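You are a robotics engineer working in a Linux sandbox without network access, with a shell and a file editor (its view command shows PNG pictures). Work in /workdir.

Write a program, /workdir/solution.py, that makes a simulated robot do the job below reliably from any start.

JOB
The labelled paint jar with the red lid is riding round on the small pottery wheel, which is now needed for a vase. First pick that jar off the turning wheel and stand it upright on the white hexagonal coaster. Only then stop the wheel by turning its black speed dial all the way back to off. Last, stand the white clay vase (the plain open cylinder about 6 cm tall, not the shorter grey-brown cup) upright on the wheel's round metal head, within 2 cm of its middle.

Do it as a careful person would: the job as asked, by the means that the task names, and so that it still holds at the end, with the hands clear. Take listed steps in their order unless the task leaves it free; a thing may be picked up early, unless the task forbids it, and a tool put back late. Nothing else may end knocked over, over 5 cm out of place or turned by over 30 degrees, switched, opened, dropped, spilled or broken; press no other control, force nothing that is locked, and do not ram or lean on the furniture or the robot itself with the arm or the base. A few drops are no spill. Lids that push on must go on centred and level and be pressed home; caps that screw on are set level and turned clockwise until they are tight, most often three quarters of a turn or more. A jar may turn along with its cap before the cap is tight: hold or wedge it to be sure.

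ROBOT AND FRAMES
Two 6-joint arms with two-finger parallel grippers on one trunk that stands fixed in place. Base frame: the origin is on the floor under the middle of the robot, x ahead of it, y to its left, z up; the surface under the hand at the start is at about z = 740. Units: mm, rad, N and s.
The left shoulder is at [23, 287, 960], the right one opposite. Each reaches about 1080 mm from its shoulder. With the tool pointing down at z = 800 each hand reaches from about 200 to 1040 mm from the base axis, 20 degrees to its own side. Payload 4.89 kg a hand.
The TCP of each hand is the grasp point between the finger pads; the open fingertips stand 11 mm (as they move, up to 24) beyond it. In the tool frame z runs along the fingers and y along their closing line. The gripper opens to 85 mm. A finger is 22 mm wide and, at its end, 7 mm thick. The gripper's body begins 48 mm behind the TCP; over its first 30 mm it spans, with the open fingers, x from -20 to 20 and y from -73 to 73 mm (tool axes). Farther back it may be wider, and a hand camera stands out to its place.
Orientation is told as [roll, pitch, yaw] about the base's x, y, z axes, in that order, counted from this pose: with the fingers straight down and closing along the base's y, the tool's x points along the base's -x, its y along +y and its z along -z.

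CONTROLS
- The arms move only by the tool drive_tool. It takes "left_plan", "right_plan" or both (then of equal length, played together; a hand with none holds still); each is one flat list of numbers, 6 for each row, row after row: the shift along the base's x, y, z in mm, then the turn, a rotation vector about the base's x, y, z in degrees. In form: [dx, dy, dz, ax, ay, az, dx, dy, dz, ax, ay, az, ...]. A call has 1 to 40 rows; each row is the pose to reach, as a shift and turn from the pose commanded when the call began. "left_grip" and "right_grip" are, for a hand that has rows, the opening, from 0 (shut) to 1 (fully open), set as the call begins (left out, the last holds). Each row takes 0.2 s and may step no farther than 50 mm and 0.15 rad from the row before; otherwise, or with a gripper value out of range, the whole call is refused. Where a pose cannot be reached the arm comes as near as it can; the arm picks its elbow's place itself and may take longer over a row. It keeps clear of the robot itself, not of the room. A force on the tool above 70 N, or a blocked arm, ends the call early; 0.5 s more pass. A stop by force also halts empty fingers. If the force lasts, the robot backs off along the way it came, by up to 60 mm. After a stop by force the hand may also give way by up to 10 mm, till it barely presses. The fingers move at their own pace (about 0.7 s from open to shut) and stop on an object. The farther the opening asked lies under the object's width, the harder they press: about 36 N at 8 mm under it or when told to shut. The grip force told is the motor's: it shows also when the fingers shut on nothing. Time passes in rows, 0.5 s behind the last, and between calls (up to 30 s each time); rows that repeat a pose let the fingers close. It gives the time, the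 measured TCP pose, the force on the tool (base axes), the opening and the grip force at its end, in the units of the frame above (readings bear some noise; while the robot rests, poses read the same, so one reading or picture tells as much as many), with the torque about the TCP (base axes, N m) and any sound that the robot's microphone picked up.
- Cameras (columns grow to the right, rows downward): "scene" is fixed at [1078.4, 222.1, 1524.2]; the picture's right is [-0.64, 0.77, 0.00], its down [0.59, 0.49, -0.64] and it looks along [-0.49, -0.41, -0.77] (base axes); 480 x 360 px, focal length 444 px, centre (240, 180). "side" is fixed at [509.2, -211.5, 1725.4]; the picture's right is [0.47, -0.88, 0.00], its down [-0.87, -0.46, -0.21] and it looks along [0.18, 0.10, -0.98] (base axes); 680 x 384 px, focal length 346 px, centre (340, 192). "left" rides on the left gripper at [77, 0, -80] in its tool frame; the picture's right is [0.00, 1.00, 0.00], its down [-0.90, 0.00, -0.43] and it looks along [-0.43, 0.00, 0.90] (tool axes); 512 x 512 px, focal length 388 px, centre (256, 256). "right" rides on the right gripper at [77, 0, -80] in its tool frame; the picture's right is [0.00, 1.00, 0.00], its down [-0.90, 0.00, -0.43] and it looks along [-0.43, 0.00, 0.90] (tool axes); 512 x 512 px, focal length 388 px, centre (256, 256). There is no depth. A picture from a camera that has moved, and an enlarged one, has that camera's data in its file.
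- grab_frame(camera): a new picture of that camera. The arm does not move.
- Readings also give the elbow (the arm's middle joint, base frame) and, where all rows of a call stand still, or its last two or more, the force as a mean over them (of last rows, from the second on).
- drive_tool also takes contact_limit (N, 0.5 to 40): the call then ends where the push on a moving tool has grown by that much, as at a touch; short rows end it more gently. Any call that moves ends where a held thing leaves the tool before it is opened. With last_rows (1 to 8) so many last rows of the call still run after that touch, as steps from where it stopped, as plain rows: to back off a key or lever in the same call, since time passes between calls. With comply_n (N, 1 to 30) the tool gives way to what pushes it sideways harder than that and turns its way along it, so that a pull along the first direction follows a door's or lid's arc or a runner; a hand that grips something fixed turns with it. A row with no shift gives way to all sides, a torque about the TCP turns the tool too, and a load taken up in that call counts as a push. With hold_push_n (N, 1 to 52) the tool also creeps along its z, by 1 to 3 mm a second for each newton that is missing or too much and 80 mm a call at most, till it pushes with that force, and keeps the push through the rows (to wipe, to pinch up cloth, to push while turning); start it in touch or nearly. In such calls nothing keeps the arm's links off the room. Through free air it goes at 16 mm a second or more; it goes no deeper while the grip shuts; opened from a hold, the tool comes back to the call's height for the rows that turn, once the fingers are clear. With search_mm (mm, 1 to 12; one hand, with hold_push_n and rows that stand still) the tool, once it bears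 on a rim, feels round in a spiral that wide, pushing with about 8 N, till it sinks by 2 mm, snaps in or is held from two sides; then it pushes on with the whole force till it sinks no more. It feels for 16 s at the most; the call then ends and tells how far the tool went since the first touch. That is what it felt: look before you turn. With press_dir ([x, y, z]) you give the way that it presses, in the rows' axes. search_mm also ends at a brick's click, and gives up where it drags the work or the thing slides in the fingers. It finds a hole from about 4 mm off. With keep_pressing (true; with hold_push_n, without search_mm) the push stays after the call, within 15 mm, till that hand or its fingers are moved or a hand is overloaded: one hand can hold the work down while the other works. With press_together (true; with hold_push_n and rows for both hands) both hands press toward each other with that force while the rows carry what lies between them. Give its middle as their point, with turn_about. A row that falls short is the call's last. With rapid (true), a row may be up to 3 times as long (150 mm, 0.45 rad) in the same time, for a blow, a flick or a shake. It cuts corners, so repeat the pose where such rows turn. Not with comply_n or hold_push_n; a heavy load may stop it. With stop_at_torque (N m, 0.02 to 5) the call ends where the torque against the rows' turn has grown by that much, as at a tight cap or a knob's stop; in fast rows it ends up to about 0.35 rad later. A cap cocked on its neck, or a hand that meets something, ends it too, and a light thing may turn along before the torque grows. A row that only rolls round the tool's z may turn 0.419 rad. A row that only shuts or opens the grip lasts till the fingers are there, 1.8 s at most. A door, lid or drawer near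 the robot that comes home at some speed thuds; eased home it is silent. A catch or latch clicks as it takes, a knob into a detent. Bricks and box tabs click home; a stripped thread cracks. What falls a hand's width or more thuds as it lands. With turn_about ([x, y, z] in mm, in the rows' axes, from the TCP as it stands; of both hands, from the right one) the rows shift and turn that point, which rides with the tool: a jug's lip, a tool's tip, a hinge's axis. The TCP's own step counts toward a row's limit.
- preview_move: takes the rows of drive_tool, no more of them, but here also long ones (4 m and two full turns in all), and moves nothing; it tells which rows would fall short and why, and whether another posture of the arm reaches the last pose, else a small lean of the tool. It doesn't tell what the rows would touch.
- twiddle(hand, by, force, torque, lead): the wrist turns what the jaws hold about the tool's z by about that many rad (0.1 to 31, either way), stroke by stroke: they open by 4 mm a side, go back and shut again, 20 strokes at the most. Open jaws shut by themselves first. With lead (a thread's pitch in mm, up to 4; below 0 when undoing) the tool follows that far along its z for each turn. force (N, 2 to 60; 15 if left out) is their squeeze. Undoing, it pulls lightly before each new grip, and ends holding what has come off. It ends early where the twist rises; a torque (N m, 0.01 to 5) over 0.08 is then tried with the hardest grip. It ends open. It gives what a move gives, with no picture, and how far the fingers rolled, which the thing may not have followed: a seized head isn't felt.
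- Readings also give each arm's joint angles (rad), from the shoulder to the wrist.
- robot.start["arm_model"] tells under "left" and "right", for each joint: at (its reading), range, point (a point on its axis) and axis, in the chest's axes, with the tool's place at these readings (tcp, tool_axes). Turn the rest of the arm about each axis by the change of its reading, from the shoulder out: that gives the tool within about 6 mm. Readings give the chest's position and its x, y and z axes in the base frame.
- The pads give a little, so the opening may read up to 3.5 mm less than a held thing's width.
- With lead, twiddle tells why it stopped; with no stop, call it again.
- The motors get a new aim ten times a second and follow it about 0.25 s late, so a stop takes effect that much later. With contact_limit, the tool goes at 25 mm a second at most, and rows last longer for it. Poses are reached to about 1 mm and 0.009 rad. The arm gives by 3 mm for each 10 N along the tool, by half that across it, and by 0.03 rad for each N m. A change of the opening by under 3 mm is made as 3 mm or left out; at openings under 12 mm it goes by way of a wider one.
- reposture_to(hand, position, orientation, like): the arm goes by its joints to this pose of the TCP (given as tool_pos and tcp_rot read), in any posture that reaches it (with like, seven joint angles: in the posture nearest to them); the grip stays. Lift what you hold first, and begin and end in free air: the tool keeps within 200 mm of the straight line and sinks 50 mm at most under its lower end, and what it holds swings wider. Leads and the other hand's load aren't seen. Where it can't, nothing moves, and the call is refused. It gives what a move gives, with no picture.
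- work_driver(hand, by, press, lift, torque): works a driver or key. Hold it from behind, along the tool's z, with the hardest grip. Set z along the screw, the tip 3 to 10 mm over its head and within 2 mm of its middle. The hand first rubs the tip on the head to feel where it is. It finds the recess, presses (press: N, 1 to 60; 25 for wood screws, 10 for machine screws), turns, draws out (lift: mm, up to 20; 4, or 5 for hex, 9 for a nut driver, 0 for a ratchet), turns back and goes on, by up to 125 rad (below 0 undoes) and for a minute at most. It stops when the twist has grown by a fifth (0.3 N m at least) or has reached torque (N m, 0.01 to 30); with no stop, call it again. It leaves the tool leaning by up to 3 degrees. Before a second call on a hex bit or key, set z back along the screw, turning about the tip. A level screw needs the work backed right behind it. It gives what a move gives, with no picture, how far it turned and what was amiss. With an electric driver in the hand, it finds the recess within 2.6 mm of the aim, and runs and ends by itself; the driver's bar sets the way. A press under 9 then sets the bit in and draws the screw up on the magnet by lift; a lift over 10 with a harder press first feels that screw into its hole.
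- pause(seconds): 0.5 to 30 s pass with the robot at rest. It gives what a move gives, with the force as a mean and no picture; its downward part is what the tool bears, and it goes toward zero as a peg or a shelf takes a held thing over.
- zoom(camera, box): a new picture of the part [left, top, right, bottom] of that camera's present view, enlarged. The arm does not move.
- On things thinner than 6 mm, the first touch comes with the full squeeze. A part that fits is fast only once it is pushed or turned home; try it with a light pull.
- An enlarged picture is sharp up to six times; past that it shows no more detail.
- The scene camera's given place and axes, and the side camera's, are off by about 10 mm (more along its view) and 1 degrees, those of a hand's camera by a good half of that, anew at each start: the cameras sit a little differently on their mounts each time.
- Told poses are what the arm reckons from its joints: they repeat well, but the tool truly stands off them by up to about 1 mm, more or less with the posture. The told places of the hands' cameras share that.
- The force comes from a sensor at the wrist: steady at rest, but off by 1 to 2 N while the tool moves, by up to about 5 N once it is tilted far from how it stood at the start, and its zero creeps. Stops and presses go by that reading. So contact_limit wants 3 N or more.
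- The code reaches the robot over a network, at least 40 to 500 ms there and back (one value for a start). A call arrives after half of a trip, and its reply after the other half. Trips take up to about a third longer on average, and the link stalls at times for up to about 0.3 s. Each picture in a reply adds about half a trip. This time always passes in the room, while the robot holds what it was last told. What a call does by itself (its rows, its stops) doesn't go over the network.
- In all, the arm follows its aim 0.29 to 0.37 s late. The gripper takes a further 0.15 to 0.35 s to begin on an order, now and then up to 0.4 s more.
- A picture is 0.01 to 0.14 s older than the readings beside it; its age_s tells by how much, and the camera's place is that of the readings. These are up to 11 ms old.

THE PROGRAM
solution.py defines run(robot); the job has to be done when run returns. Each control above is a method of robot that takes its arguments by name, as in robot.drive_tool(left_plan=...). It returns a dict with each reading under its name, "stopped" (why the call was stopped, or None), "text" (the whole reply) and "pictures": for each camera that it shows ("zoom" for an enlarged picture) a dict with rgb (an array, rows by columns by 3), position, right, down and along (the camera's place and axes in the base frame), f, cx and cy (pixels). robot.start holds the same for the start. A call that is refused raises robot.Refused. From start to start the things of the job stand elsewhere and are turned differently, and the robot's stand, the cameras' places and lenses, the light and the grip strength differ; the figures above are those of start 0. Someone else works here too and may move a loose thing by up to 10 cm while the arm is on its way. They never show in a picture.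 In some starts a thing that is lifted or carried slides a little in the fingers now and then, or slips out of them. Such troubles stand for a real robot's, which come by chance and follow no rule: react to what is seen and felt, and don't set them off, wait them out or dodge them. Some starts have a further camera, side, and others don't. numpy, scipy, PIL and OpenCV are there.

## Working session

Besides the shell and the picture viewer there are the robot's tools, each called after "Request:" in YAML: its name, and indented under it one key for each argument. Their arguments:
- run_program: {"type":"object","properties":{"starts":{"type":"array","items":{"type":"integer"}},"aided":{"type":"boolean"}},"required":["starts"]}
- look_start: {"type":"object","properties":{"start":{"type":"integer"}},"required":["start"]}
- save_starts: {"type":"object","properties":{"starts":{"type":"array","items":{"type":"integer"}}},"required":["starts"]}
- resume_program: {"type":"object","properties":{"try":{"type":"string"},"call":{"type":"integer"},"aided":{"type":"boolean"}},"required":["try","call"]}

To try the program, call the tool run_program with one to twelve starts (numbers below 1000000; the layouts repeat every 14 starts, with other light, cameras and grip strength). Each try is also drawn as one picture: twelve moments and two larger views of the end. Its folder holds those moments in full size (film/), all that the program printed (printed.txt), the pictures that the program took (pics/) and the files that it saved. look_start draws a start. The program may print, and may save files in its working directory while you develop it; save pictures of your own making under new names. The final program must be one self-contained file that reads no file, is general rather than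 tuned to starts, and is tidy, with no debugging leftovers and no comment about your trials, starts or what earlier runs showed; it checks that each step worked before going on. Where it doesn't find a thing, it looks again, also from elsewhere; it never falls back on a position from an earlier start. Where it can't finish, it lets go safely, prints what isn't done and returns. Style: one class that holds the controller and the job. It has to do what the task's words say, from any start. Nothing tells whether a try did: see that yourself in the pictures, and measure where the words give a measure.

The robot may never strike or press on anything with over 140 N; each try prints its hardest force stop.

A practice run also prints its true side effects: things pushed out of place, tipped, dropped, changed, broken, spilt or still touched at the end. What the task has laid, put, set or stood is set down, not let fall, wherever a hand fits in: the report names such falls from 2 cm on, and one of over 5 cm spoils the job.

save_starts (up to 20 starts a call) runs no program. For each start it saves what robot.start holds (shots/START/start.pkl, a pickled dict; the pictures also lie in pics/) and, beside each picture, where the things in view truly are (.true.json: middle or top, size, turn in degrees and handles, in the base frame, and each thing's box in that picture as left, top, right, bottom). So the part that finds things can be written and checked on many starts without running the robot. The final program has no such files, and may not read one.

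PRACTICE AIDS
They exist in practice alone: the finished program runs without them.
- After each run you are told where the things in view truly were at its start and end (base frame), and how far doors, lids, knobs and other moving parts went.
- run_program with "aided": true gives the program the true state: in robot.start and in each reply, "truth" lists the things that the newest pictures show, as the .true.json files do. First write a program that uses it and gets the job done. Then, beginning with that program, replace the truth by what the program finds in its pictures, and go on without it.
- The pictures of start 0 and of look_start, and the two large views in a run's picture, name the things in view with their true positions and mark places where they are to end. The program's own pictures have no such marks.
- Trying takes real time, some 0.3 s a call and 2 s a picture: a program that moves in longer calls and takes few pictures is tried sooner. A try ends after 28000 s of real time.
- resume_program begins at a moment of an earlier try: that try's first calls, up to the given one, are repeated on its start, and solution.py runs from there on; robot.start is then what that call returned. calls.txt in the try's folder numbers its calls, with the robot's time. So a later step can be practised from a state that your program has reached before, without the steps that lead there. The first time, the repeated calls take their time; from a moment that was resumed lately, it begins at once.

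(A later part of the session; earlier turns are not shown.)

View /workdir/runs/054_start95/film.png

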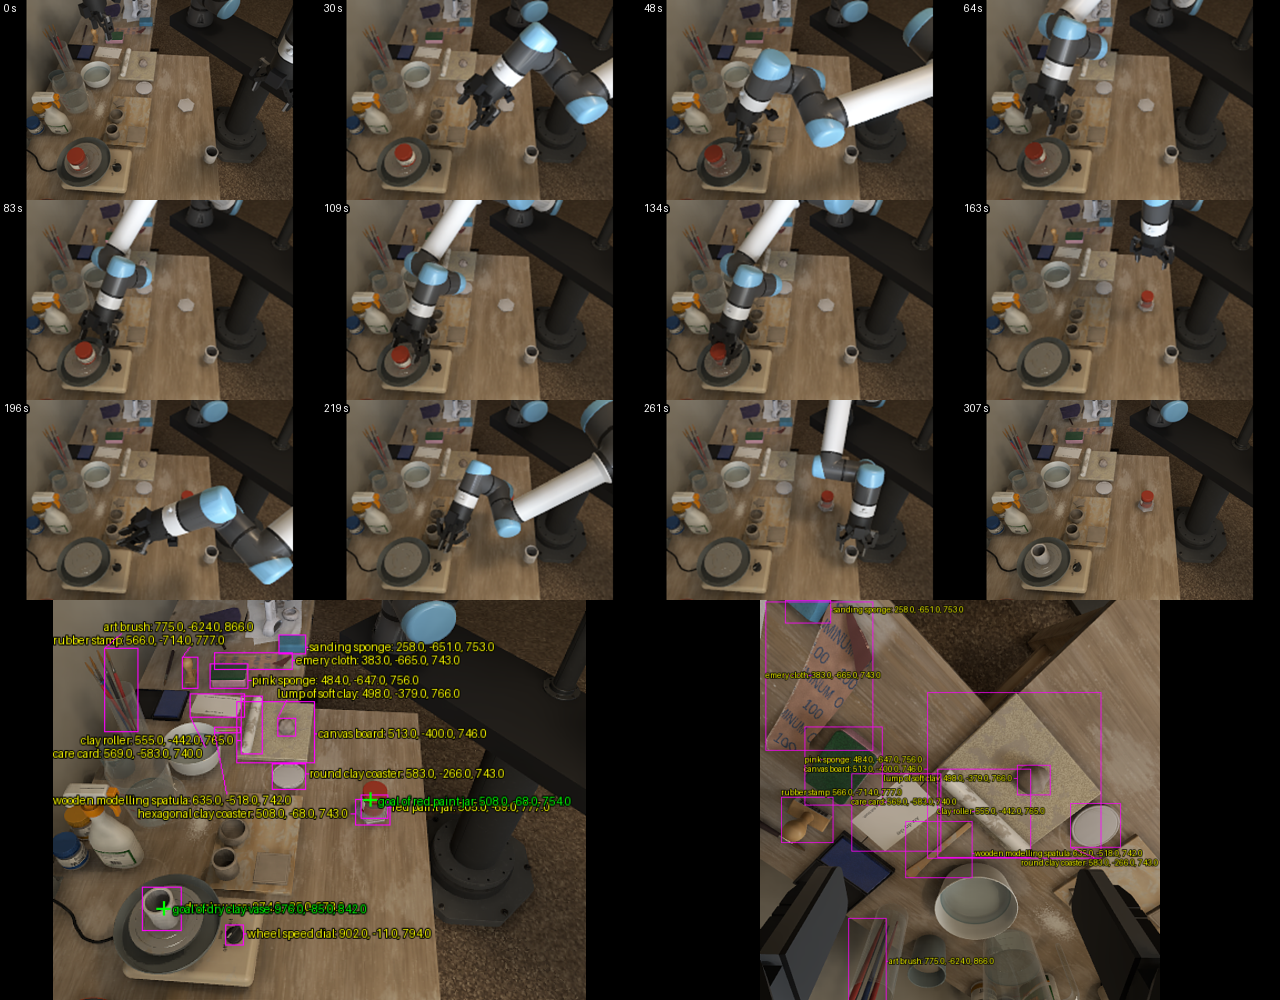

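```bash
cd /workdir && cmp solution.py dev/final.py && echo same && wc -l solution.py && for d in runs/054_start* runs/055_start*; do echo "$d calls=$(wc -l < $d/calls.txt) printed=$(wc -c < $d/printed.txt)"; done; ls runs/055_start99; echo; cat runs/055_start99/printed.txt; echo; head -130 runs/055_start99/calls.txt | cut -c1-200
```

```text
same
985 solution.py
runs/054_start90 calls=96 printed=0
runs/054_start91 calls=93 printed=0
runs/054_start92 calls=101 printed=0
runs/054_start93 calls=99 printed=0
runs/054_start94 calls=100 printed=0
runs/054_start95 calls=105 printed=0
runs/054_start96 calls=93 printed=0
runs/055_start100 calls=96 printed=0
runs/055_start101 calls=91 printed=0
runs/055_start102 calls=109 printed=0
runs/055_start103 calls=91 printed=0
runs/055_start97 calls=116 printed=0
runs/055_start98 calls=99 printed=0
runs/055_start99 calls=114 printed=0
calls.txt
film
film.png
pics
printed.txt
solution.py


1 6.7 s drive_tool
2 9.7 s drive_tool
3 10.8 s pause
4 10.9 s grab_frame
5 22.6 s drive_tool
6 23.6 s pause
7 23.8 s grab_frame
8 28.7 s drive_tool
9 29.8 s pause
10 29.9 s grab_frame
11 32.8 s drive_tool
12 35.2 s drive_tool
13 36.3 s pause
14 36.4 s grab_frame
15 36.6 s zoom
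16 38.9 s drive_tool
17 42.1 s drive_tool
18 43.2 s pause
19 43.3 s grab_frame
20 45.5 s drive_tool
21 46.6 s pause
22 46.7 s grab_frame
23 52.8 s drive_tool
24 58.2 s drive_tool
25 62.0 s drive_tool
26 63.1 s pause
27 63.2 s grab_frame
28 67.9 s drive_tool
29 76.9 s drive_tool
30 85.7 s drive_tool
31 94.5 s drive_tool
32 103.2 s drive_tool
33 111.8 s drive_tool
34 114.0 s drive_tool
35 115.1 s pause
36 115.2 s grab_frame
37 117.5 s drive_tool
38 119.3 s drive_tool
39 121.3 s drive_tool
40 124.0 s drive_tool
41 125.1 s pause
42 125.2 s grab_frame
43 126.7 s drive_tool
44 128.5 s drive_tool
45 131.1 s drive_tool
46 133.3 s drive_tool
47 135.9 s drive_tool
48 138.9 s drive_tool
49 142.3 s drive_tool
50 143.4 s pause
51 143.5 s grab_frame
52 147.3 s drive_tool
53 155.3 s drive_tool
54 156.4 s pause
55 156.6 s grab_frame
56 159.8 s drive_tool
57 162.6 s drive_tool
58 164.6 s drive_tool
59 166.4 s drive_tool
60 170.4 s drive_tool
61 175.4 s drive_tool
62 176.5 s pause
63 176.6 s grab_frame
64 180.0 s drive_tool
65 182.8 s drive_tool
66 184.8 s drive_tool
67 187.4 s drive_tool
68 191.2 s drive_tool
69 194.6 s drive_tool
70 195.7 s pause
71 195.9 s grab_frame
72 200.8 s drive_tool
73 206.0 s drive_tool
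74 208.6 s drive_tool
75 209.7 s pause
76 209.8 s grab_frame
77 210.0 s zoom
78 212.9 s drive_tool
79 220.3 s drive_tool
80 224.1 s drive_tool
81 226.1 s drive_tool
82 231.1 s drive_tool
83 232.9 s drive_tool
84 235.1 s drive_tool
85 239.3 s drive_tool
86 242.0 s drive_tool
87 243.1 s pause
88 243.2 s grab_frame
89 243.4 s zoom
90 246.6 s drive_tool
91 249.8 s drive_tool
92 250.9 s pause
93 251.0 s grab_frame
94 255.0 s drive_tool
95 262.6 s drive_tool
96 263.8 s pause
97 263.9 s grab_frame
98 267.3 s drive_tool
99 270.1 s drive_tool
100 272.5 s drive_tool
101 274.3 s drive_tool
102 278.4 s drive_tool
103 281.6 s drive_tool
104 284.7 s drive_tool
105 286.4 s drive_tool
106 289.1 s drive_tool
107 291.5 s drive_tool
108 292.6 s pause
109 292.7 s grab_frame
110 296.7 s drive_tool
111 300.1 s drive_tool
112 301.2 s pause
113 301.4 s grab_frame
114 306.7 s drive_tool
```

```bash
cd /workdir && sed -n 1,520p solution.py
```

```text
"""Move the paint jar from the turning wheel to the hexagonal coaster, stop the wheel, stand the vase on it.

Lengths are in mm and angles in degrees. A pose is [x, y, z, azimuth, tilt]: the fingers close along a level line
and lean forward from the vertical by the tilt, toward the azimuth. A thing's place is the middle of its top.
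"""
import cv2
import numpy as np
from scipy.optimize import least_squares
from scipy.spatial.transform import Rotation

HANDS = ("left", "right")
OTHER = {"left": "right", "right": "left"}
PARKED = {"left": np.array([420.0, 480.0, 1090.0, 0.0, 0.0]), "right": np.array([420.0, -480.0, 1090.0, 0.0, 0.0])}
UP = np.array([0.0, 0.0, 1.0])
FINGERS_DOWN = np.diag([-1.0, 1.0, -1.0])
FULL_OPENING = 85.0
LENS_PLACE = np.array([77.0, 0.0, -80.0])
LENS_AXES = Rotation.from_euler("zy", [90, -25.47], degrees=True).as_matrix()
AIM = 18.0  # between the fingers' direction and the line of sight to what is looked at
ELBOW_ROOM = 270.0  # how near a hand may come to its shoulder's upright axis or to the parked hand
CHEST_FRONT = 170.0

BENCH = 740.0
CROSSING_HEIGHT, CARRY_HEIGHT, CLOSE_HEIGHT = 1010.0, 925.0, 960.0
SURVEY_HEIGHT, SURVEY_RADIUS, SEARCH_HALF = 1030.0, 780.0, 168.0
TOP = {"coaster": 747.0, "wheel": 842.0, "dial": 792.0}
HEIGHT = {"jar": 63.4, "vase": 63.0}
RADIUS = {"jar": 27.0, "vase": 24.0, "coaster": 38.0, "wheel": 60.1, "dial": 15.0}
PROFILE = {"jar": ([0, 13.4, 24, 55, 59.5], [25.5, 25.7, 27, 27, 25.2]),  # depths under the top, radii there
           "vase": ([0, 4, 55, 62.5], [22.5, 23.3, 22.5, 21.3])}
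PAN_RADIUS, PAN_TOP = 86.7, 833.5
HOUSING_TOP, HOUSING_HALF = 786.0, (42.0, 88.0)  # the deck round the dial
DIAL_DISTANCE, DIAL_BAR_TOP = 105.0, 805.5
DIAL_OFF = 60.0
GRIP_DEPTH = {"jar": 29.0, "vase": 22.0}
LEAST_TILT = {"jar": 40.0, "vase": 0.0}
TOLERANCE = {"jar": 10.0, "vase": 13.0}
HOVER = dict(back=40.0, up=70.0)
PLAY = 18.0  # how much wider than a thing at rest the fingers open
SIDESTEP = 3.5  # how far to the left of the wheel's middle the fingers come in
OFF_AXIS = 7.0  # how far from a fallen thing's axis it is gripped
TRIES = 10
ROLL = 400.0  # how far from where it was lost a fallen thing is looked for
SURE = {"jar": 0.88, "vase": 0.8, "coaster": 0.92, "wheel": 0.68, "dial": 0.8, "corners": 0.75,
        "jar body": 0.72, "vase body": 0.85}
LIKELY, POSSIBLE = 0.6, 0.45


def heading(angle):
    angle = np.radians(angle)
    return np.stack([np.cos(angle), np.sin(angle), np.zeros_like(angle)], -1)


def bearing(vector):
    return np.degrees(np.arctan2(vector[..., 1], vector[..., 0]))


def wrap(angle):
    return (angle + 180) % 360 - 180


def apart(a, b):
    return np.linalg.norm((a - b)[..., :2], axis=-1)


def unit(vectors):
    return vectors / np.linalg.norm(vectors, axis=-1, keepdims=True)


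def at_height(point, z):
    return np.array([point[0], point[1], z])


def combinations(*values):
    return np.stack(np.meshgrid(*values, indexing="ij"), -1).reshape(-1, len(values)).astype(float)


def grid(centre, half, step):
    side = np.arange(-half, half + step / 2, step)
    return centre + combinations(side, side, [0])


def cheapest(choices):
    return min(choices, key=lambda choice: choice[0])


def tool_axes(poses):
    angles = np.asarray(poses)[..., [4, 3]] * [-1, 1]
    return Rotation.from_euler("yz", angles, degrees=True).as_matrix() @ FINGERS_DOWN


def shifted(poses, back=0.0, up=0.0):
    poses = np.array(poses, float)
    poses[..., :3] += up * UP - back * heading(poses[..., 3])
    return poses


def redness(colours):
    red, green, blue = np.moveaxis(colours, -1, 0)
    return np.minimum(red - green, red - 2 * green + blue)


def whiteness(colours):
    red, _, blue = np.median(np.nan_to_num(colours), axis=1).T
    return np.clip(3.6 * (blue - red) + 0.9 * blue, 0, 1)


class WheelJob:
    def __init__(self, robot):
        self.robot = robot
        self.state = robot.start
        self.arms = {hand: self.measure_arm(hand) for hand in HANDS}
        self.mounts = {hand: (LENS_PLACE, LENS_AXES, 0.0) for hand in HANDS}
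        self.wood = {camera: np.median(self.log_colours(picture), axis=(0, 1))
                     for camera, picture in robot.start["pictures"].items()}
        for hand in HANDS:
            self.calibrate(hand, robot.start["pictures"][hand])
        self.overviews = [self.make_view(*item) for item in robot.start["pictures"].items()]
        self.places = {}
        self.hand = None
        self.held = None
        self.failed_grips = []

    # ---- Reach and clearance ----

    def measure_arm(self, hand):
        model = self.robot.start["arm_model"][hand]
        chest = np.array(self.robot.start["chest position"])
        points, axes, tcp = model["point"] + chest, np.array(model["axis"]), model["tcp"] + chest
        links = np.cross([points[3] - points[1], points[4] - points[3]], axes[1])
        return dict(base=at_height(points[0], points[1, 2]), span=np.linalg.norm(links, axis=1).sum(),
                    offset=(points[5] - points[0]) @ axes[1], wrist=abs((tcp - points[4]) @ axes[5]),
                    tool=np.linalg.norm(np.cross(tcp - points[5], axes[5])))

    def outward(self, hand, point):
        """The azimuth at which the arm stretches straight toward a point."""
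        arm = self.arms[hand]
        sine = arm["offset"] / np.maximum(apart(point, arm["base"]), abs(arm["offset"]))
        return bearing(point - arm["base"]) - np.degrees(np.arcsin(sine))

    def slack(self, hand, poses):
        """How far the poses lie inside the arm's reach."""
        arm = self.arms[hand]
        along = tool_axes(poses)[..., 2]
        wrist = poses[..., :3] - arm["tool"] * along
        across = heading(self.outward(hand, wrist) + 90)
        link = arm["wrist"] * unit(np.cross(along, across))
        stretch = np.linalg.norm(wrist - link - arm["offset"] * across - arm["base"], axis=-1)
        parked = PARKED[OTHER[hand]][:3]
        inner = np.min([apart(wrist, arm["base"]), apart(wrist, parked), apart(poses[..., :3], parked)], 0)
        return np.min([arm["span"] - stretch, inner - ELBOW_ROOM, wrist[..., 0] - CHEST_FRONT], 0)

    @staticmethod
    def fingertip(opening):
        return np.sqrt(57.5 ** 2 - (opening / 2 - 5.7) ** 2) - 33

    def hull(self, poses, opening):
        """Points on the outside of the fingers, the gripper and its camera."""
        tip, half = self.fingertip(opening), opening / 2
        edges = [((11, half, tip), (11, half, tip - 37)), ((11, half + 7, tip), (13, half + 14, tip - 7)),
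                 ((13, half + 14, tip - 7), (14, half + 32, tip - 48)), ((20, 0, -50), (20, half + 20, -50)),
                 ((20, half + 30, -50), (20, 73, -95)), ((38, 0, -95), (27, 27, -95))]
        points = np.vstack([np.linspace(a, b, 4) for a, b in edges])
        camera = np.vstack([np.linspace((40, 15, -95), (86, 15, -84), 4), (97, 15, -107)])
        points = np.vstack([points, points * [-1, 1, 1], camera])
        points = np.vstack([points, points * [1, -1, 1]])
        return poses[..., None, :3] + points @ np.swapaxes(tool_axes(poses), -1, -2)

    def gaps(self, poses, opening, but):
        """The gaps between the hand and the bench and each known thing, taken as an upright cylinder or cone."""
        points = self.hull(poses, opening)
        shapes = [(place, RADIUS[name], DIAL_BAR_TOP if name == "dial" else place[2], 0)
                  for name, place in self.places.items() if name != but]
        if "dial" in self.places:
            wheel, dial = self.places["wheel"], self.places["dial"]
            shapes += [(wheel, PAN_RADIUS, PAN_TOP, 0.3)]
            shapes += [(dial + shift * np.cross(self.front(dial), UP), 46, HOUSING_TOP, 0) for shift in (-40, 0, 40)]
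        gaps = [points[..., 2] - BENCH]
        for centre, radius, top, flare in shapes:
            above = points[..., 2] - top
            beside = apart(points, centre) - radius - flare * np.minimum(above, 0)
            outside = np.hypot(np.maximum(beside, 0), np.maximum(above, 0))
            gaps.append(outside + np.minimum(np.maximum(beside, above), 0))
        return np.min(gaps, -1)

    def strain(self, hand, stages, opening, but, least_gap=1.0):
        """A cost for each choice of a run of poses: infinite where one is out of reach or too near something."""
        slack = np.min([self.slack(hand, poses) for poses in stages], 0)
        gaps = np.min([self.gaps(poses, opening, but) for poses in stages], 0)
        twist = np.abs(wrap(stages[0][:, 3] - self.outward(hand, stages[0][:, :3])))
        cost = np.abs(stages[0][:, 4]) + 0.15 * twist + 0.04 * np.maximum(35 - slack, 0) ** 2
        cost += (0.3 * np.maximum(20 - gaps, 0) ** 2 + 3000 * (gaps < 1)).sum(0) + (0 if hand == self.hand else 5)
        for pose in self.failed_grips:
            alike = np.abs(heading(stages[0][:, 3]) @ heading(pose[3])) > 0.75
            cost += 2000 * (alike & (apart(stages[0], pose) < 30))
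        return np.where((slack > 6) & (gaps.min(0) > least_gap) & (twist < 100), cost, np.inf)

    # ---- Motion ----

    def frame(self, hand):
        turn = Rotation.from_euler("xyz", self.state[hand + "_tcp_rot"]).as_matrix()
        return np.array(self.state[hand + "_tool_pos"]), turn @ FINGERS_DOWN

    def pose(self, hand):
        position, axes = self.frame(hand)
        outward = self.outward(hand, position)
        azimuth = outward + wrap(bearing(axes[:, 1]) - 90 - outward)
        return np.r_[position, azimuth, np.degrees(np.arctan2(axes[:, 2] @ heading(azimuth), -axes[2, 2]))]

    def opening(self, hand):
        return self.state[hand + "_opening"]

    def send(self, hand, rows, opening=None, **options):
        if opening is not None:
            options[hand + "_grip"] = float(np.clip(opening / FULL_OPENING, 0, 1))
        self.state = self.robot.drive_tool(**{hand + "_plan": np.ravel(rows).tolist()}, **options)
        return self.state["stopped"]

    def follow(self, hand, poses, **options):
        """Run through the poses, one to a row; gives the reason for a stop, or None."""
        position, axes = self.frame(hand)
        for part in np.array_split(poses, (len(poses) - 1) // 40 + 1):
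            turns = Rotation.from_matrix(tool_axes(part) @ axes.T).as_rotvec(degrees=True)
            stopped = self.send(hand, np.hstack([part[:, :3] - position, turns]), **options)
            if stopped:
                return stopped
            position, axes = part[-1, :3], tool_axes(part[-1])
        return None

    def bent(self, hand, poses):
        """The poses, moved toward the shoulder or away from it where the reach runs out, in steps that a row allows."""
        nudges = np.pad(2 * heading(self.outward(hand, poses[:, :3])), ((0, 0), (0, 2)))
        for _ in range(100):
            slack = self.slack(hand, poses)
            poses = poses + nudges * (np.sign(self.slack(hand, poses + nudges) - slack) * (slack < 4))[:, None]
        steps = zip(np.vstack([self.pose(hand), poses]), poses)
        return np.vstack([np.linspace(a, b, int(np.linalg.norm((b - a)[:3]) / 48) + 2)[1:] for a, b in steps])

    def move(self, hand, goals, step=40.0, **options):
        """Go from goal to goal in straight lines, as far as the reach allows, with about this step to a row."""
        poses, start = [], self.pose(hand)
        for goal in goals:
            way = goal - start
            rows = max(np.linalg.norm(way[:3]) / step, np.linalg.norm(way[3:]) / 7.5)
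            if rows > 0.02:
                ramp = np.r_[0.5, np.ones(int(np.ceil(rows)) - 1), 0.5]
                poses.extend(start + way * np.cumsum(ramp)[:, None] / ramp.sum())
            start = goal
        return self.follow(hand, self.bent(hand, np.array(poses + [start])), **options)

    def travel(self, hand, goal, **options):
        """Rise, cross over and come down to the goal, low down ready to stop at a touch; gives whether it got there."""
        start, over = self.pose(hand), max(CARRY_HEIGHT if self.held else CROSSING_HEIGHT, goal[2])
        height = max(start[2], over)
        way = [shifted(pose, up=z - pose[2]) for pose, z in ((start, height), (goal, height), (goal, over))]
        if not self.move(hand, way, **options) and over > goal[2]:
            self.move(hand, [goal], step=5, contact_limit=10)
        return np.linalg.norm(self.pose(hand)[:3] - goal[:3]) < 5

    def set_opening(self, hand, opening):
        self.send(hand, np.zeros((3, 6)), opening=opening)

    def park(self, hand):
        self.travel(hand, PARKED[hand], opening=FULL_OPENING)

    def use(self, hand):
        """Get the other arm out of this one's way."""
        if hand != self.hand:
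            self.park(OTHER[hand])
            self.hand = hand

    # ---- Pictures ----

    @staticmethod
    def log_colours(picture):
        return np.log(cv2.GaussianBlur(picture["rgb"].astype(np.float32), (0, 0), 0.6) + 8)

    def make_view(self, camera, picture):
        view = dict(colours=self.log_colours(picture) - self.wood[camera], f=picture["f"],
                    centre=np.array([picture["cx"], picture["cy"]]) - 0.5)
        if camera not in HANDS:
            axes = np.column_stack([picture[axis] for axis in ("right", "down", "along")])
            return dict(view, place=np.array(picture["position"]), axes=axes)
        position, axes = self.frame(camera)
        lens_place, lens_axes, _ = self.mounts[camera]
        return dict(view, place=position + axes @ lens_place, axes=axes @ lens_axes)

    def take_view(self, camera):
        self.state = self.robot.pause(seconds=0.5)
        picture = self.robot.grab_frame(camera=camera)["pictures"][camera]
        if camera in HANDS and self.opening(camera) > FULL_OPENING - 1:
            self.calibrate(camera, picture)
        return self.make_view(camera, picture)

    def take_close_view(self, hand, view, point, half):
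        """An enlarged picture round a point of the hand's present view."""
        half = half * view["f"] / np.linalg.norm(point - view["place"])
        middle = np.clip(self.project(view, point), half, len(view["colours"]) - half)
        box = [int(edge) for edge in np.r_[middle - half, middle + half]]
        return self.make_view(hand, self.robot.zoom(camera=hand, box=box)["pictures"]["zoom"])

    def without(self, view, name):
        """The view with the part that a standing thing covers blanked out."""
        ring = self.places[name] + (RADIUS[name] + 1) * heading(np.arange(0, 360, 15.0))
        outline = cv2.convexHull(self.project(view, np.vstack([ring, ring - HEIGHT[name] * UP])).astype(np.int32))
        return dict(view, colours=cv2.fillConvexPoly(view["colours"].copy(), outline, (np.nan,) * 3))

    @staticmethod
    def project(view, points):
        local = (points - view["place"]) @ view["axes"]
        return view["centre"] + view["f"] * local[..., :2] / np.maximum(local[..., 2:], 1.0)

    def shows(self, view, points):
        pixels = self.project(view, points)
        return ((pixels > 0) & (pixels < view["colours"].shape[1::-1])).all(-1)

    @staticmethod
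    def read(view, pixels):
        """Log colours relative to the bench's wood; NaN outside the picture."""
        flat = pixels.reshape(-1, 2).astype(np.float32)
        sheet = np.resize(flat, (len(flat) // 1000 + 1, 1000, 2))
        colours = cv2.remap(view["colours"], sheet, None, cv2.INTER_LINEAR, borderValue=(np.nan,) * 3)
        return colours.reshape(-1, 3)[:len(flat)].reshape(pixels.shape[:-1] + (3,))

    def sample(self, view, centres, offsets):
        return self.read(view, self.project(view, centres[:, None] + offsets))

    @staticmethod
    def vote(contrast, among=True):
        """From -1 to 1: how much of an outline shows the contrast that it should."""
        among = np.broadcast_to(among, contrast.shape)
        return (np.nan_to_num(np.tanh(contrast)) * among).sum(-1) / np.maximum(among.sum(-1), 1)

    @staticmethod
    def facing(view, centres, normals):
        return (view["place"] - centres) @ normals.T > 0

    def calibrate(self, hand, picture):
        """Find how the camera sits on its mount from the edges of the open fingers."""
        if self.mounts[hand][2] > 0.85:
            return
        edges = [((9.65, 43.8, 9.6), (9.65, 48.4, 9.6), 12), ((-6, 42.8, 11), (6, 42.8, 11), 14),
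                 ((-11, 42.8, -23), (-11, 42.8, 4), 24), ((11, 49.45, 5), (11, 49.45, -24), 20),
                 ((11, 44.8, -26.4), (11, 48.4, -26.4), 6)]
        points = np.vstack([np.linspace(a, b, count) for a, b, count in edges])
        tangents = np.vstack([np.tile(np.subtract(b, a), (count, 1)) for a, b, count in edges])
        points, tangents = (np.vstack([half, half * [1, -1, 1]]) for half in (points, tangents))
        view = dict(self.make_view(hand, picture), place=LENS_PLACE, axes=LENS_AXES)

        def mounted(error):
            return dict(view, place=LENS_PLACE + error[:3],
                        axes=LENS_AXES @ Rotation.from_rotvec(error[3:], degrees=True).as_matrix())

        def outline(error):
            pixels, ahead = self.project(mounted(error), np.array([points, points + 0.1 * tangents]))
            return pixels, unit(ahead - pixels)[:, ::-1] * [1, -1]

        shifts = combinations(*[np.arange(-21, 21.1, 1.5)] * 3)
        pixels, across = self.project(view, points[::2] - shifts[:, None]), 3.5 * outline(np.zeros(6))[1][::2]
        contrast = np.linalg.norm(self.read(view, pixels + across) - self.read(view, pixels - across), axis=-1)
        seen = np.isfinite(contrast)
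        votes = self.vote(contrast / 0.5, seen) * (seen.mean(1) > 0.55)
        for _ in range(4):
            shift = shifts[votes.argmax()]
            votes[np.linalg.norm(shifts - shift, axis=1) < 3.5] = 0
            error, quality = self.fit_outline(view, outline, np.r_[shift, 0, 0, 0], np.repeat([6, 0.6], 3))
            if quality > self.mounts[hand][2]:
                self.mounts[hand] = (mounted(error)["place"], mounted(error)["axes"], quality)

    def fit_outline(self, view, outline, guess, spread):
        """Adjust an outline's parameters to the picture's edges; also gives the share of it that lies on them."""
        values = guess
        for reach in (7, 4, 3, 2):
            pixels, normals = outline(values)
            offsets = np.arange(-reach - 0.5, reach + 0.6, 0.25)
            profile = np.exp(self.read(view, pixels[:, None] + offsets[:, None] * normals[:, None]) / 2)
            contrast = np.nan_to_num(np.linalg.norm(profile[:, 4:] - profile[:, :-4], axis=2))
            edges = pixels + offsets[contrast.argmax(1) + 2, None] * normals
            clear = contrast.max(1) > 0.025

            def misfit(trial):
                return ((outline(trial)[0] - edges) * normals).sum(1)[clear]

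            values = least_squares(lambda trial: np.r_[misfit(trial), (trial - guess) / spread], values,
                                   loss="cauchy", f_scale=max(0.5, reach / 5)).x
        seen = np.isfinite(profile).all(axis=(1, 2)).sum()
        return values, (np.abs(misfit(values)) < 1).sum() / max(seen, 0.6 * len(pixels))

    # ---- What the things look like: each score samples a margin inside and outside the thing's outline ----

    def score_jar(self, view, centres, margin):
        out = heading(np.arange(0, 360, 18.0))
        inner = self.sample(view, centres, np.vstack([(25.7 - margin) * out, 10 * out[::4]]))
        outer = self.sample(view, centres, (25.7 + margin) * out)
        near = self.facing(view, centres, out)
        far_edge = self.vote((redness(inner[:, :20]) - redness(outer)) / 0.2, ~near)
        whole_edge = self.vote(np.abs(inner[:, :20] - outer).max(-1) / 0.2)
        return 0.85 * np.minimum(self.vote(redness(inner) / 0.2), far_edge) + 0.15 * whole_edge

    def coaster_step(self, view, centres, inner, outer, out):
        """The vote for white at the inner points and none at the outer ones, and the share of them that is in view."""
        foot = (TOP["coaster"] - BENCH) * self.facing(view, centres, out)[..., None] * UP
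        step = self.sample(view, centres, inner) - self.sample(view, centres, outer - foot)
        seen = np.isfinite(step[..., 0])
        return self.vote(np.minimum(step[..., 2] / 0.12, (step[..., 2] - step[..., 0]) / 0.08), seen), seen.mean(1)

    def score_coaster(self, view, centres, margin):
        scores = []
        for turn in np.arange(0, 60, 3 * margin):
            sides = np.repeat(np.arange(0, 360, 60.0), 3) + turn
            out = heading(sides)
            edge = 33.5 * out + np.tile([-13, 0, 13], 6)[:, None] * heading(sides + 90)
            vote, seen = self.coaster_step(view, centres, edge - margin * out, edge + margin * out, out)
            scores.append(vote * np.minimum(seen / 0.55, 1))
        return np.max(scores, 0)

    def score_corners(self, view, centre):
        """High for a hexagon, which reaches farther at its corners than at its sides; low for a round coaster."""
        scores = []
        for turn in np.arange(0, 60, 3.0):
            sides = np.repeat(np.arange(0, 360, 60.0), 2) + turn
            out, corners = heading(sides), heading(sides + np.tile([-30, 30], 6))
            scores.append(self.coaster_step(view, grid(centre, 2, 0.5), 36.3 * corners, 35.3 * out, out)[0])
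        return np.max(scores)

    def score_vase(self, view, centres, margin):
        out = heading(np.arange(0, 360, 20.0))
        rim = self.sample(view, centres, 20.8 * out)
        hole = self.sample(view, centres, (18.3 - margin) * out)
        outer = self.sample(view, centres, (23.5 + margin) * out)
        ring = self.vote((rim - hole).mean(-1) / 0.15)
        far_edge = self.vote(np.abs(rim - outer).max(-1) / 0.12, ~self.facing(view, centres, out))
        return (0.75 * ring + 0.25 * far_edge) * whiteness(rim)

    def score_wheel(self, view, centres, margin):
        out = heading(np.arange(0, 360, 10.0))
        head, pan = (self.sample(view, centres, (radius - margin) * out + rise * UP)
                     - self.sample(view, centres, (radius + margin) * out + rise * UP)
                     for radius, rise in ((RADIUS["wheel"], 0), (PAN_RADIUS, PAN_TOP - TOP["wheel"])))
        return 0.6 * self.vote(head[..., 0] / 0.15) + 0.4 * self.vote(np.abs(pan).max(-1) / 0.15)

    def score_dial(self, view, centres, margin):
        out = heading(np.arange(0, 360, 10.0))
        near = self.facing(view, centres, out)
        foot = (TOP["dial"] - HOUSING_TOP) * near[..., None] * UP
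        inner = self.sample(view, centres, (RADIUS["dial"] - margin) * out - foot)
        outer = self.sample(view, centres, (RADIUS["dial"] + margin) * out - foot)
        dark = self.vote(-self.sample(view, centres, 9 * out[::3])[..., 0] / 0.3)
        return 0.8 * self.vote((outer - inner)[..., 0] / 0.5, near | (out @ self.front(centres[0]) > 0)) + 0.2 * dark

    @staticmethod
    def surface(view, name, tops, axis, angles, depths, swell=0.0):
        """Points on the side of the jar or the vase; angles count round its axis from where it faces the camera."""
        toward = unit(np.cross(np.cross(axis, view["place"] - tops), axis))
        out = heading(angles)[..., :2] @ np.stack([toward, np.cross(axis, toward)], 1)
        return tops[:, None] + (np.interp(depths, *PROFILE[name]) + swell)[:, None] * out - depths[:, None] * axis

    def ring(self, view, name, tops, axis, depth):
        """The colours across the near side of the jar or the vase, at one depth under its top."""
        points = self.surface(view, name, tops, axis, np.linspace(-50, 50, 7), np.full(7, depth))
        return self.read(view, self.project(view, points))

    def silhouette(self, view, name, tops, axis, swell):
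        """The colours along the top, the foot and the flanks of the jar or the vase."""
        length, sight = PROFILE[name][0][-1], view["place"] - tops
        above, beside = (sight @ axis)[:, None], np.linalg.norm(np.cross(sight, axis), axis=1, keepdims=True)
        arc, ones, depths = np.linspace(-60, 60, 6), np.ones(6), np.array([3, 10, 27, 36, 45, 54])
        flank = np.degrees(np.arccos(np.minimum(RADIUS[name] / beside, 1))) * ones
        far_foot = (above < -length) & (name == "jar")  # The vase's underside is no whiter than the bench.
        angles = np.hstack([arc + 180 * (above > 0), arc + 180 * far_foot, flank, -flank])
        depths = np.r_[-swell * ones, (length + swell) * ones, depths, depths]
        return self.read(view, self.project(view, self.surface(view, name, tops, axis, angles, depths, swell)))

    def score_held_jar(self, view, tops):
        lid, gap, collar, neck, foot, below = (redness(self.ring(view, "jar", tops, UP, depth))
                                               for depth in (11.6, 14, 16.3, 19.2, 55.5, 59))
        return self.vote(np.hstack([(lid - gap) / 0.3, (collar - np.maximum(gap, neck)) / 0.3, (foot - below) / 0.15]))

    def score_body(self, view, name, tops, axis, margin):
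        inner, outer = (self.silhouette(view, name, tops, axis, swell) for swell in (-margin, margin))
        step = inner - outer
        if name == "vase":
            whiter = np.maximum(step[..., 2] / 0.15, (step[..., 2] - step[..., 0]) / 0.06)
            sides = self.vote(whiter.reshape(-1, 4, 6))
            body = np.hstack([self.ring(view, name, tops, axis, depth) for depth in (6, 31, 56)])
            return (sides.mean(1) + sides.min(1)) / 2 * whiteness(body)
        upper, lower, neck = (redness(self.ring(view, name, tops, axis, depth)) for depth in (3, 10, 21))
        lid = self.vote(np.hstack([upper, lower, np.minimum(upper, lower) - neck]) / 0.2)
        return (lid + self.vote(np.abs(step).max(-1) / 0.2 - 0.3)) / 2

    def score_lid(self, view, middle, axis):
        """Above zero if the axis points to the jar's lid, judged by the end that is in view."""
        sight = unit(view["place"] - middle)
        facing, across = sight @ axis, unit(np.cross(axis, sight))
        ends = grid(middle + np.sign(facing) * HEIGHT["jar"] / 2 * axis, 2, 1.0)
        out = heading(np.arange(0, 360, 20.0))[:, :2] @ np.array([across, np.cross(axis, across)])
        return facing ** 3 * self.vote((redness(self.sample(view, ends, 14 * out)) - 0.33) / 0.2).mean()

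    def front(self, point):
        return heading(bearing(point - self.places["wheel"]))

    def search(self, view, name, cells, count=1):
        """The best matches for a thing among the cells, as (score, place)."""
        score = getattr(self, "score_" + name)
        cells = cells[self.shows(view, cells)]
        if not len(cells):
            return [(0.0, None)]
        scores = np.concatenate([score(view, part, 3.2) for part in np.array_split(cells, len(cells) // 4000 + 1)])
        matches = []
        for _ in range(count):
            peak = cells[scores.argmax()]
            scores[apart(cells, peak) < 35] = -1
            near = grid(peak, 4.5, 0.5)
            rough, sharp = score(view, near, 3.2), score(view, near, 1.5)
            both = rough + sharp
            matches.append((rough.max(), near[both > both.max() - 0.03].mean(0)))
        return sorted(matches, key=lambda match: -match[0])

    def search_body(self, views, name, middles, axes, margin):
        """The best match for a thing that may rest any way up: the score, its middle and its axis."""
```

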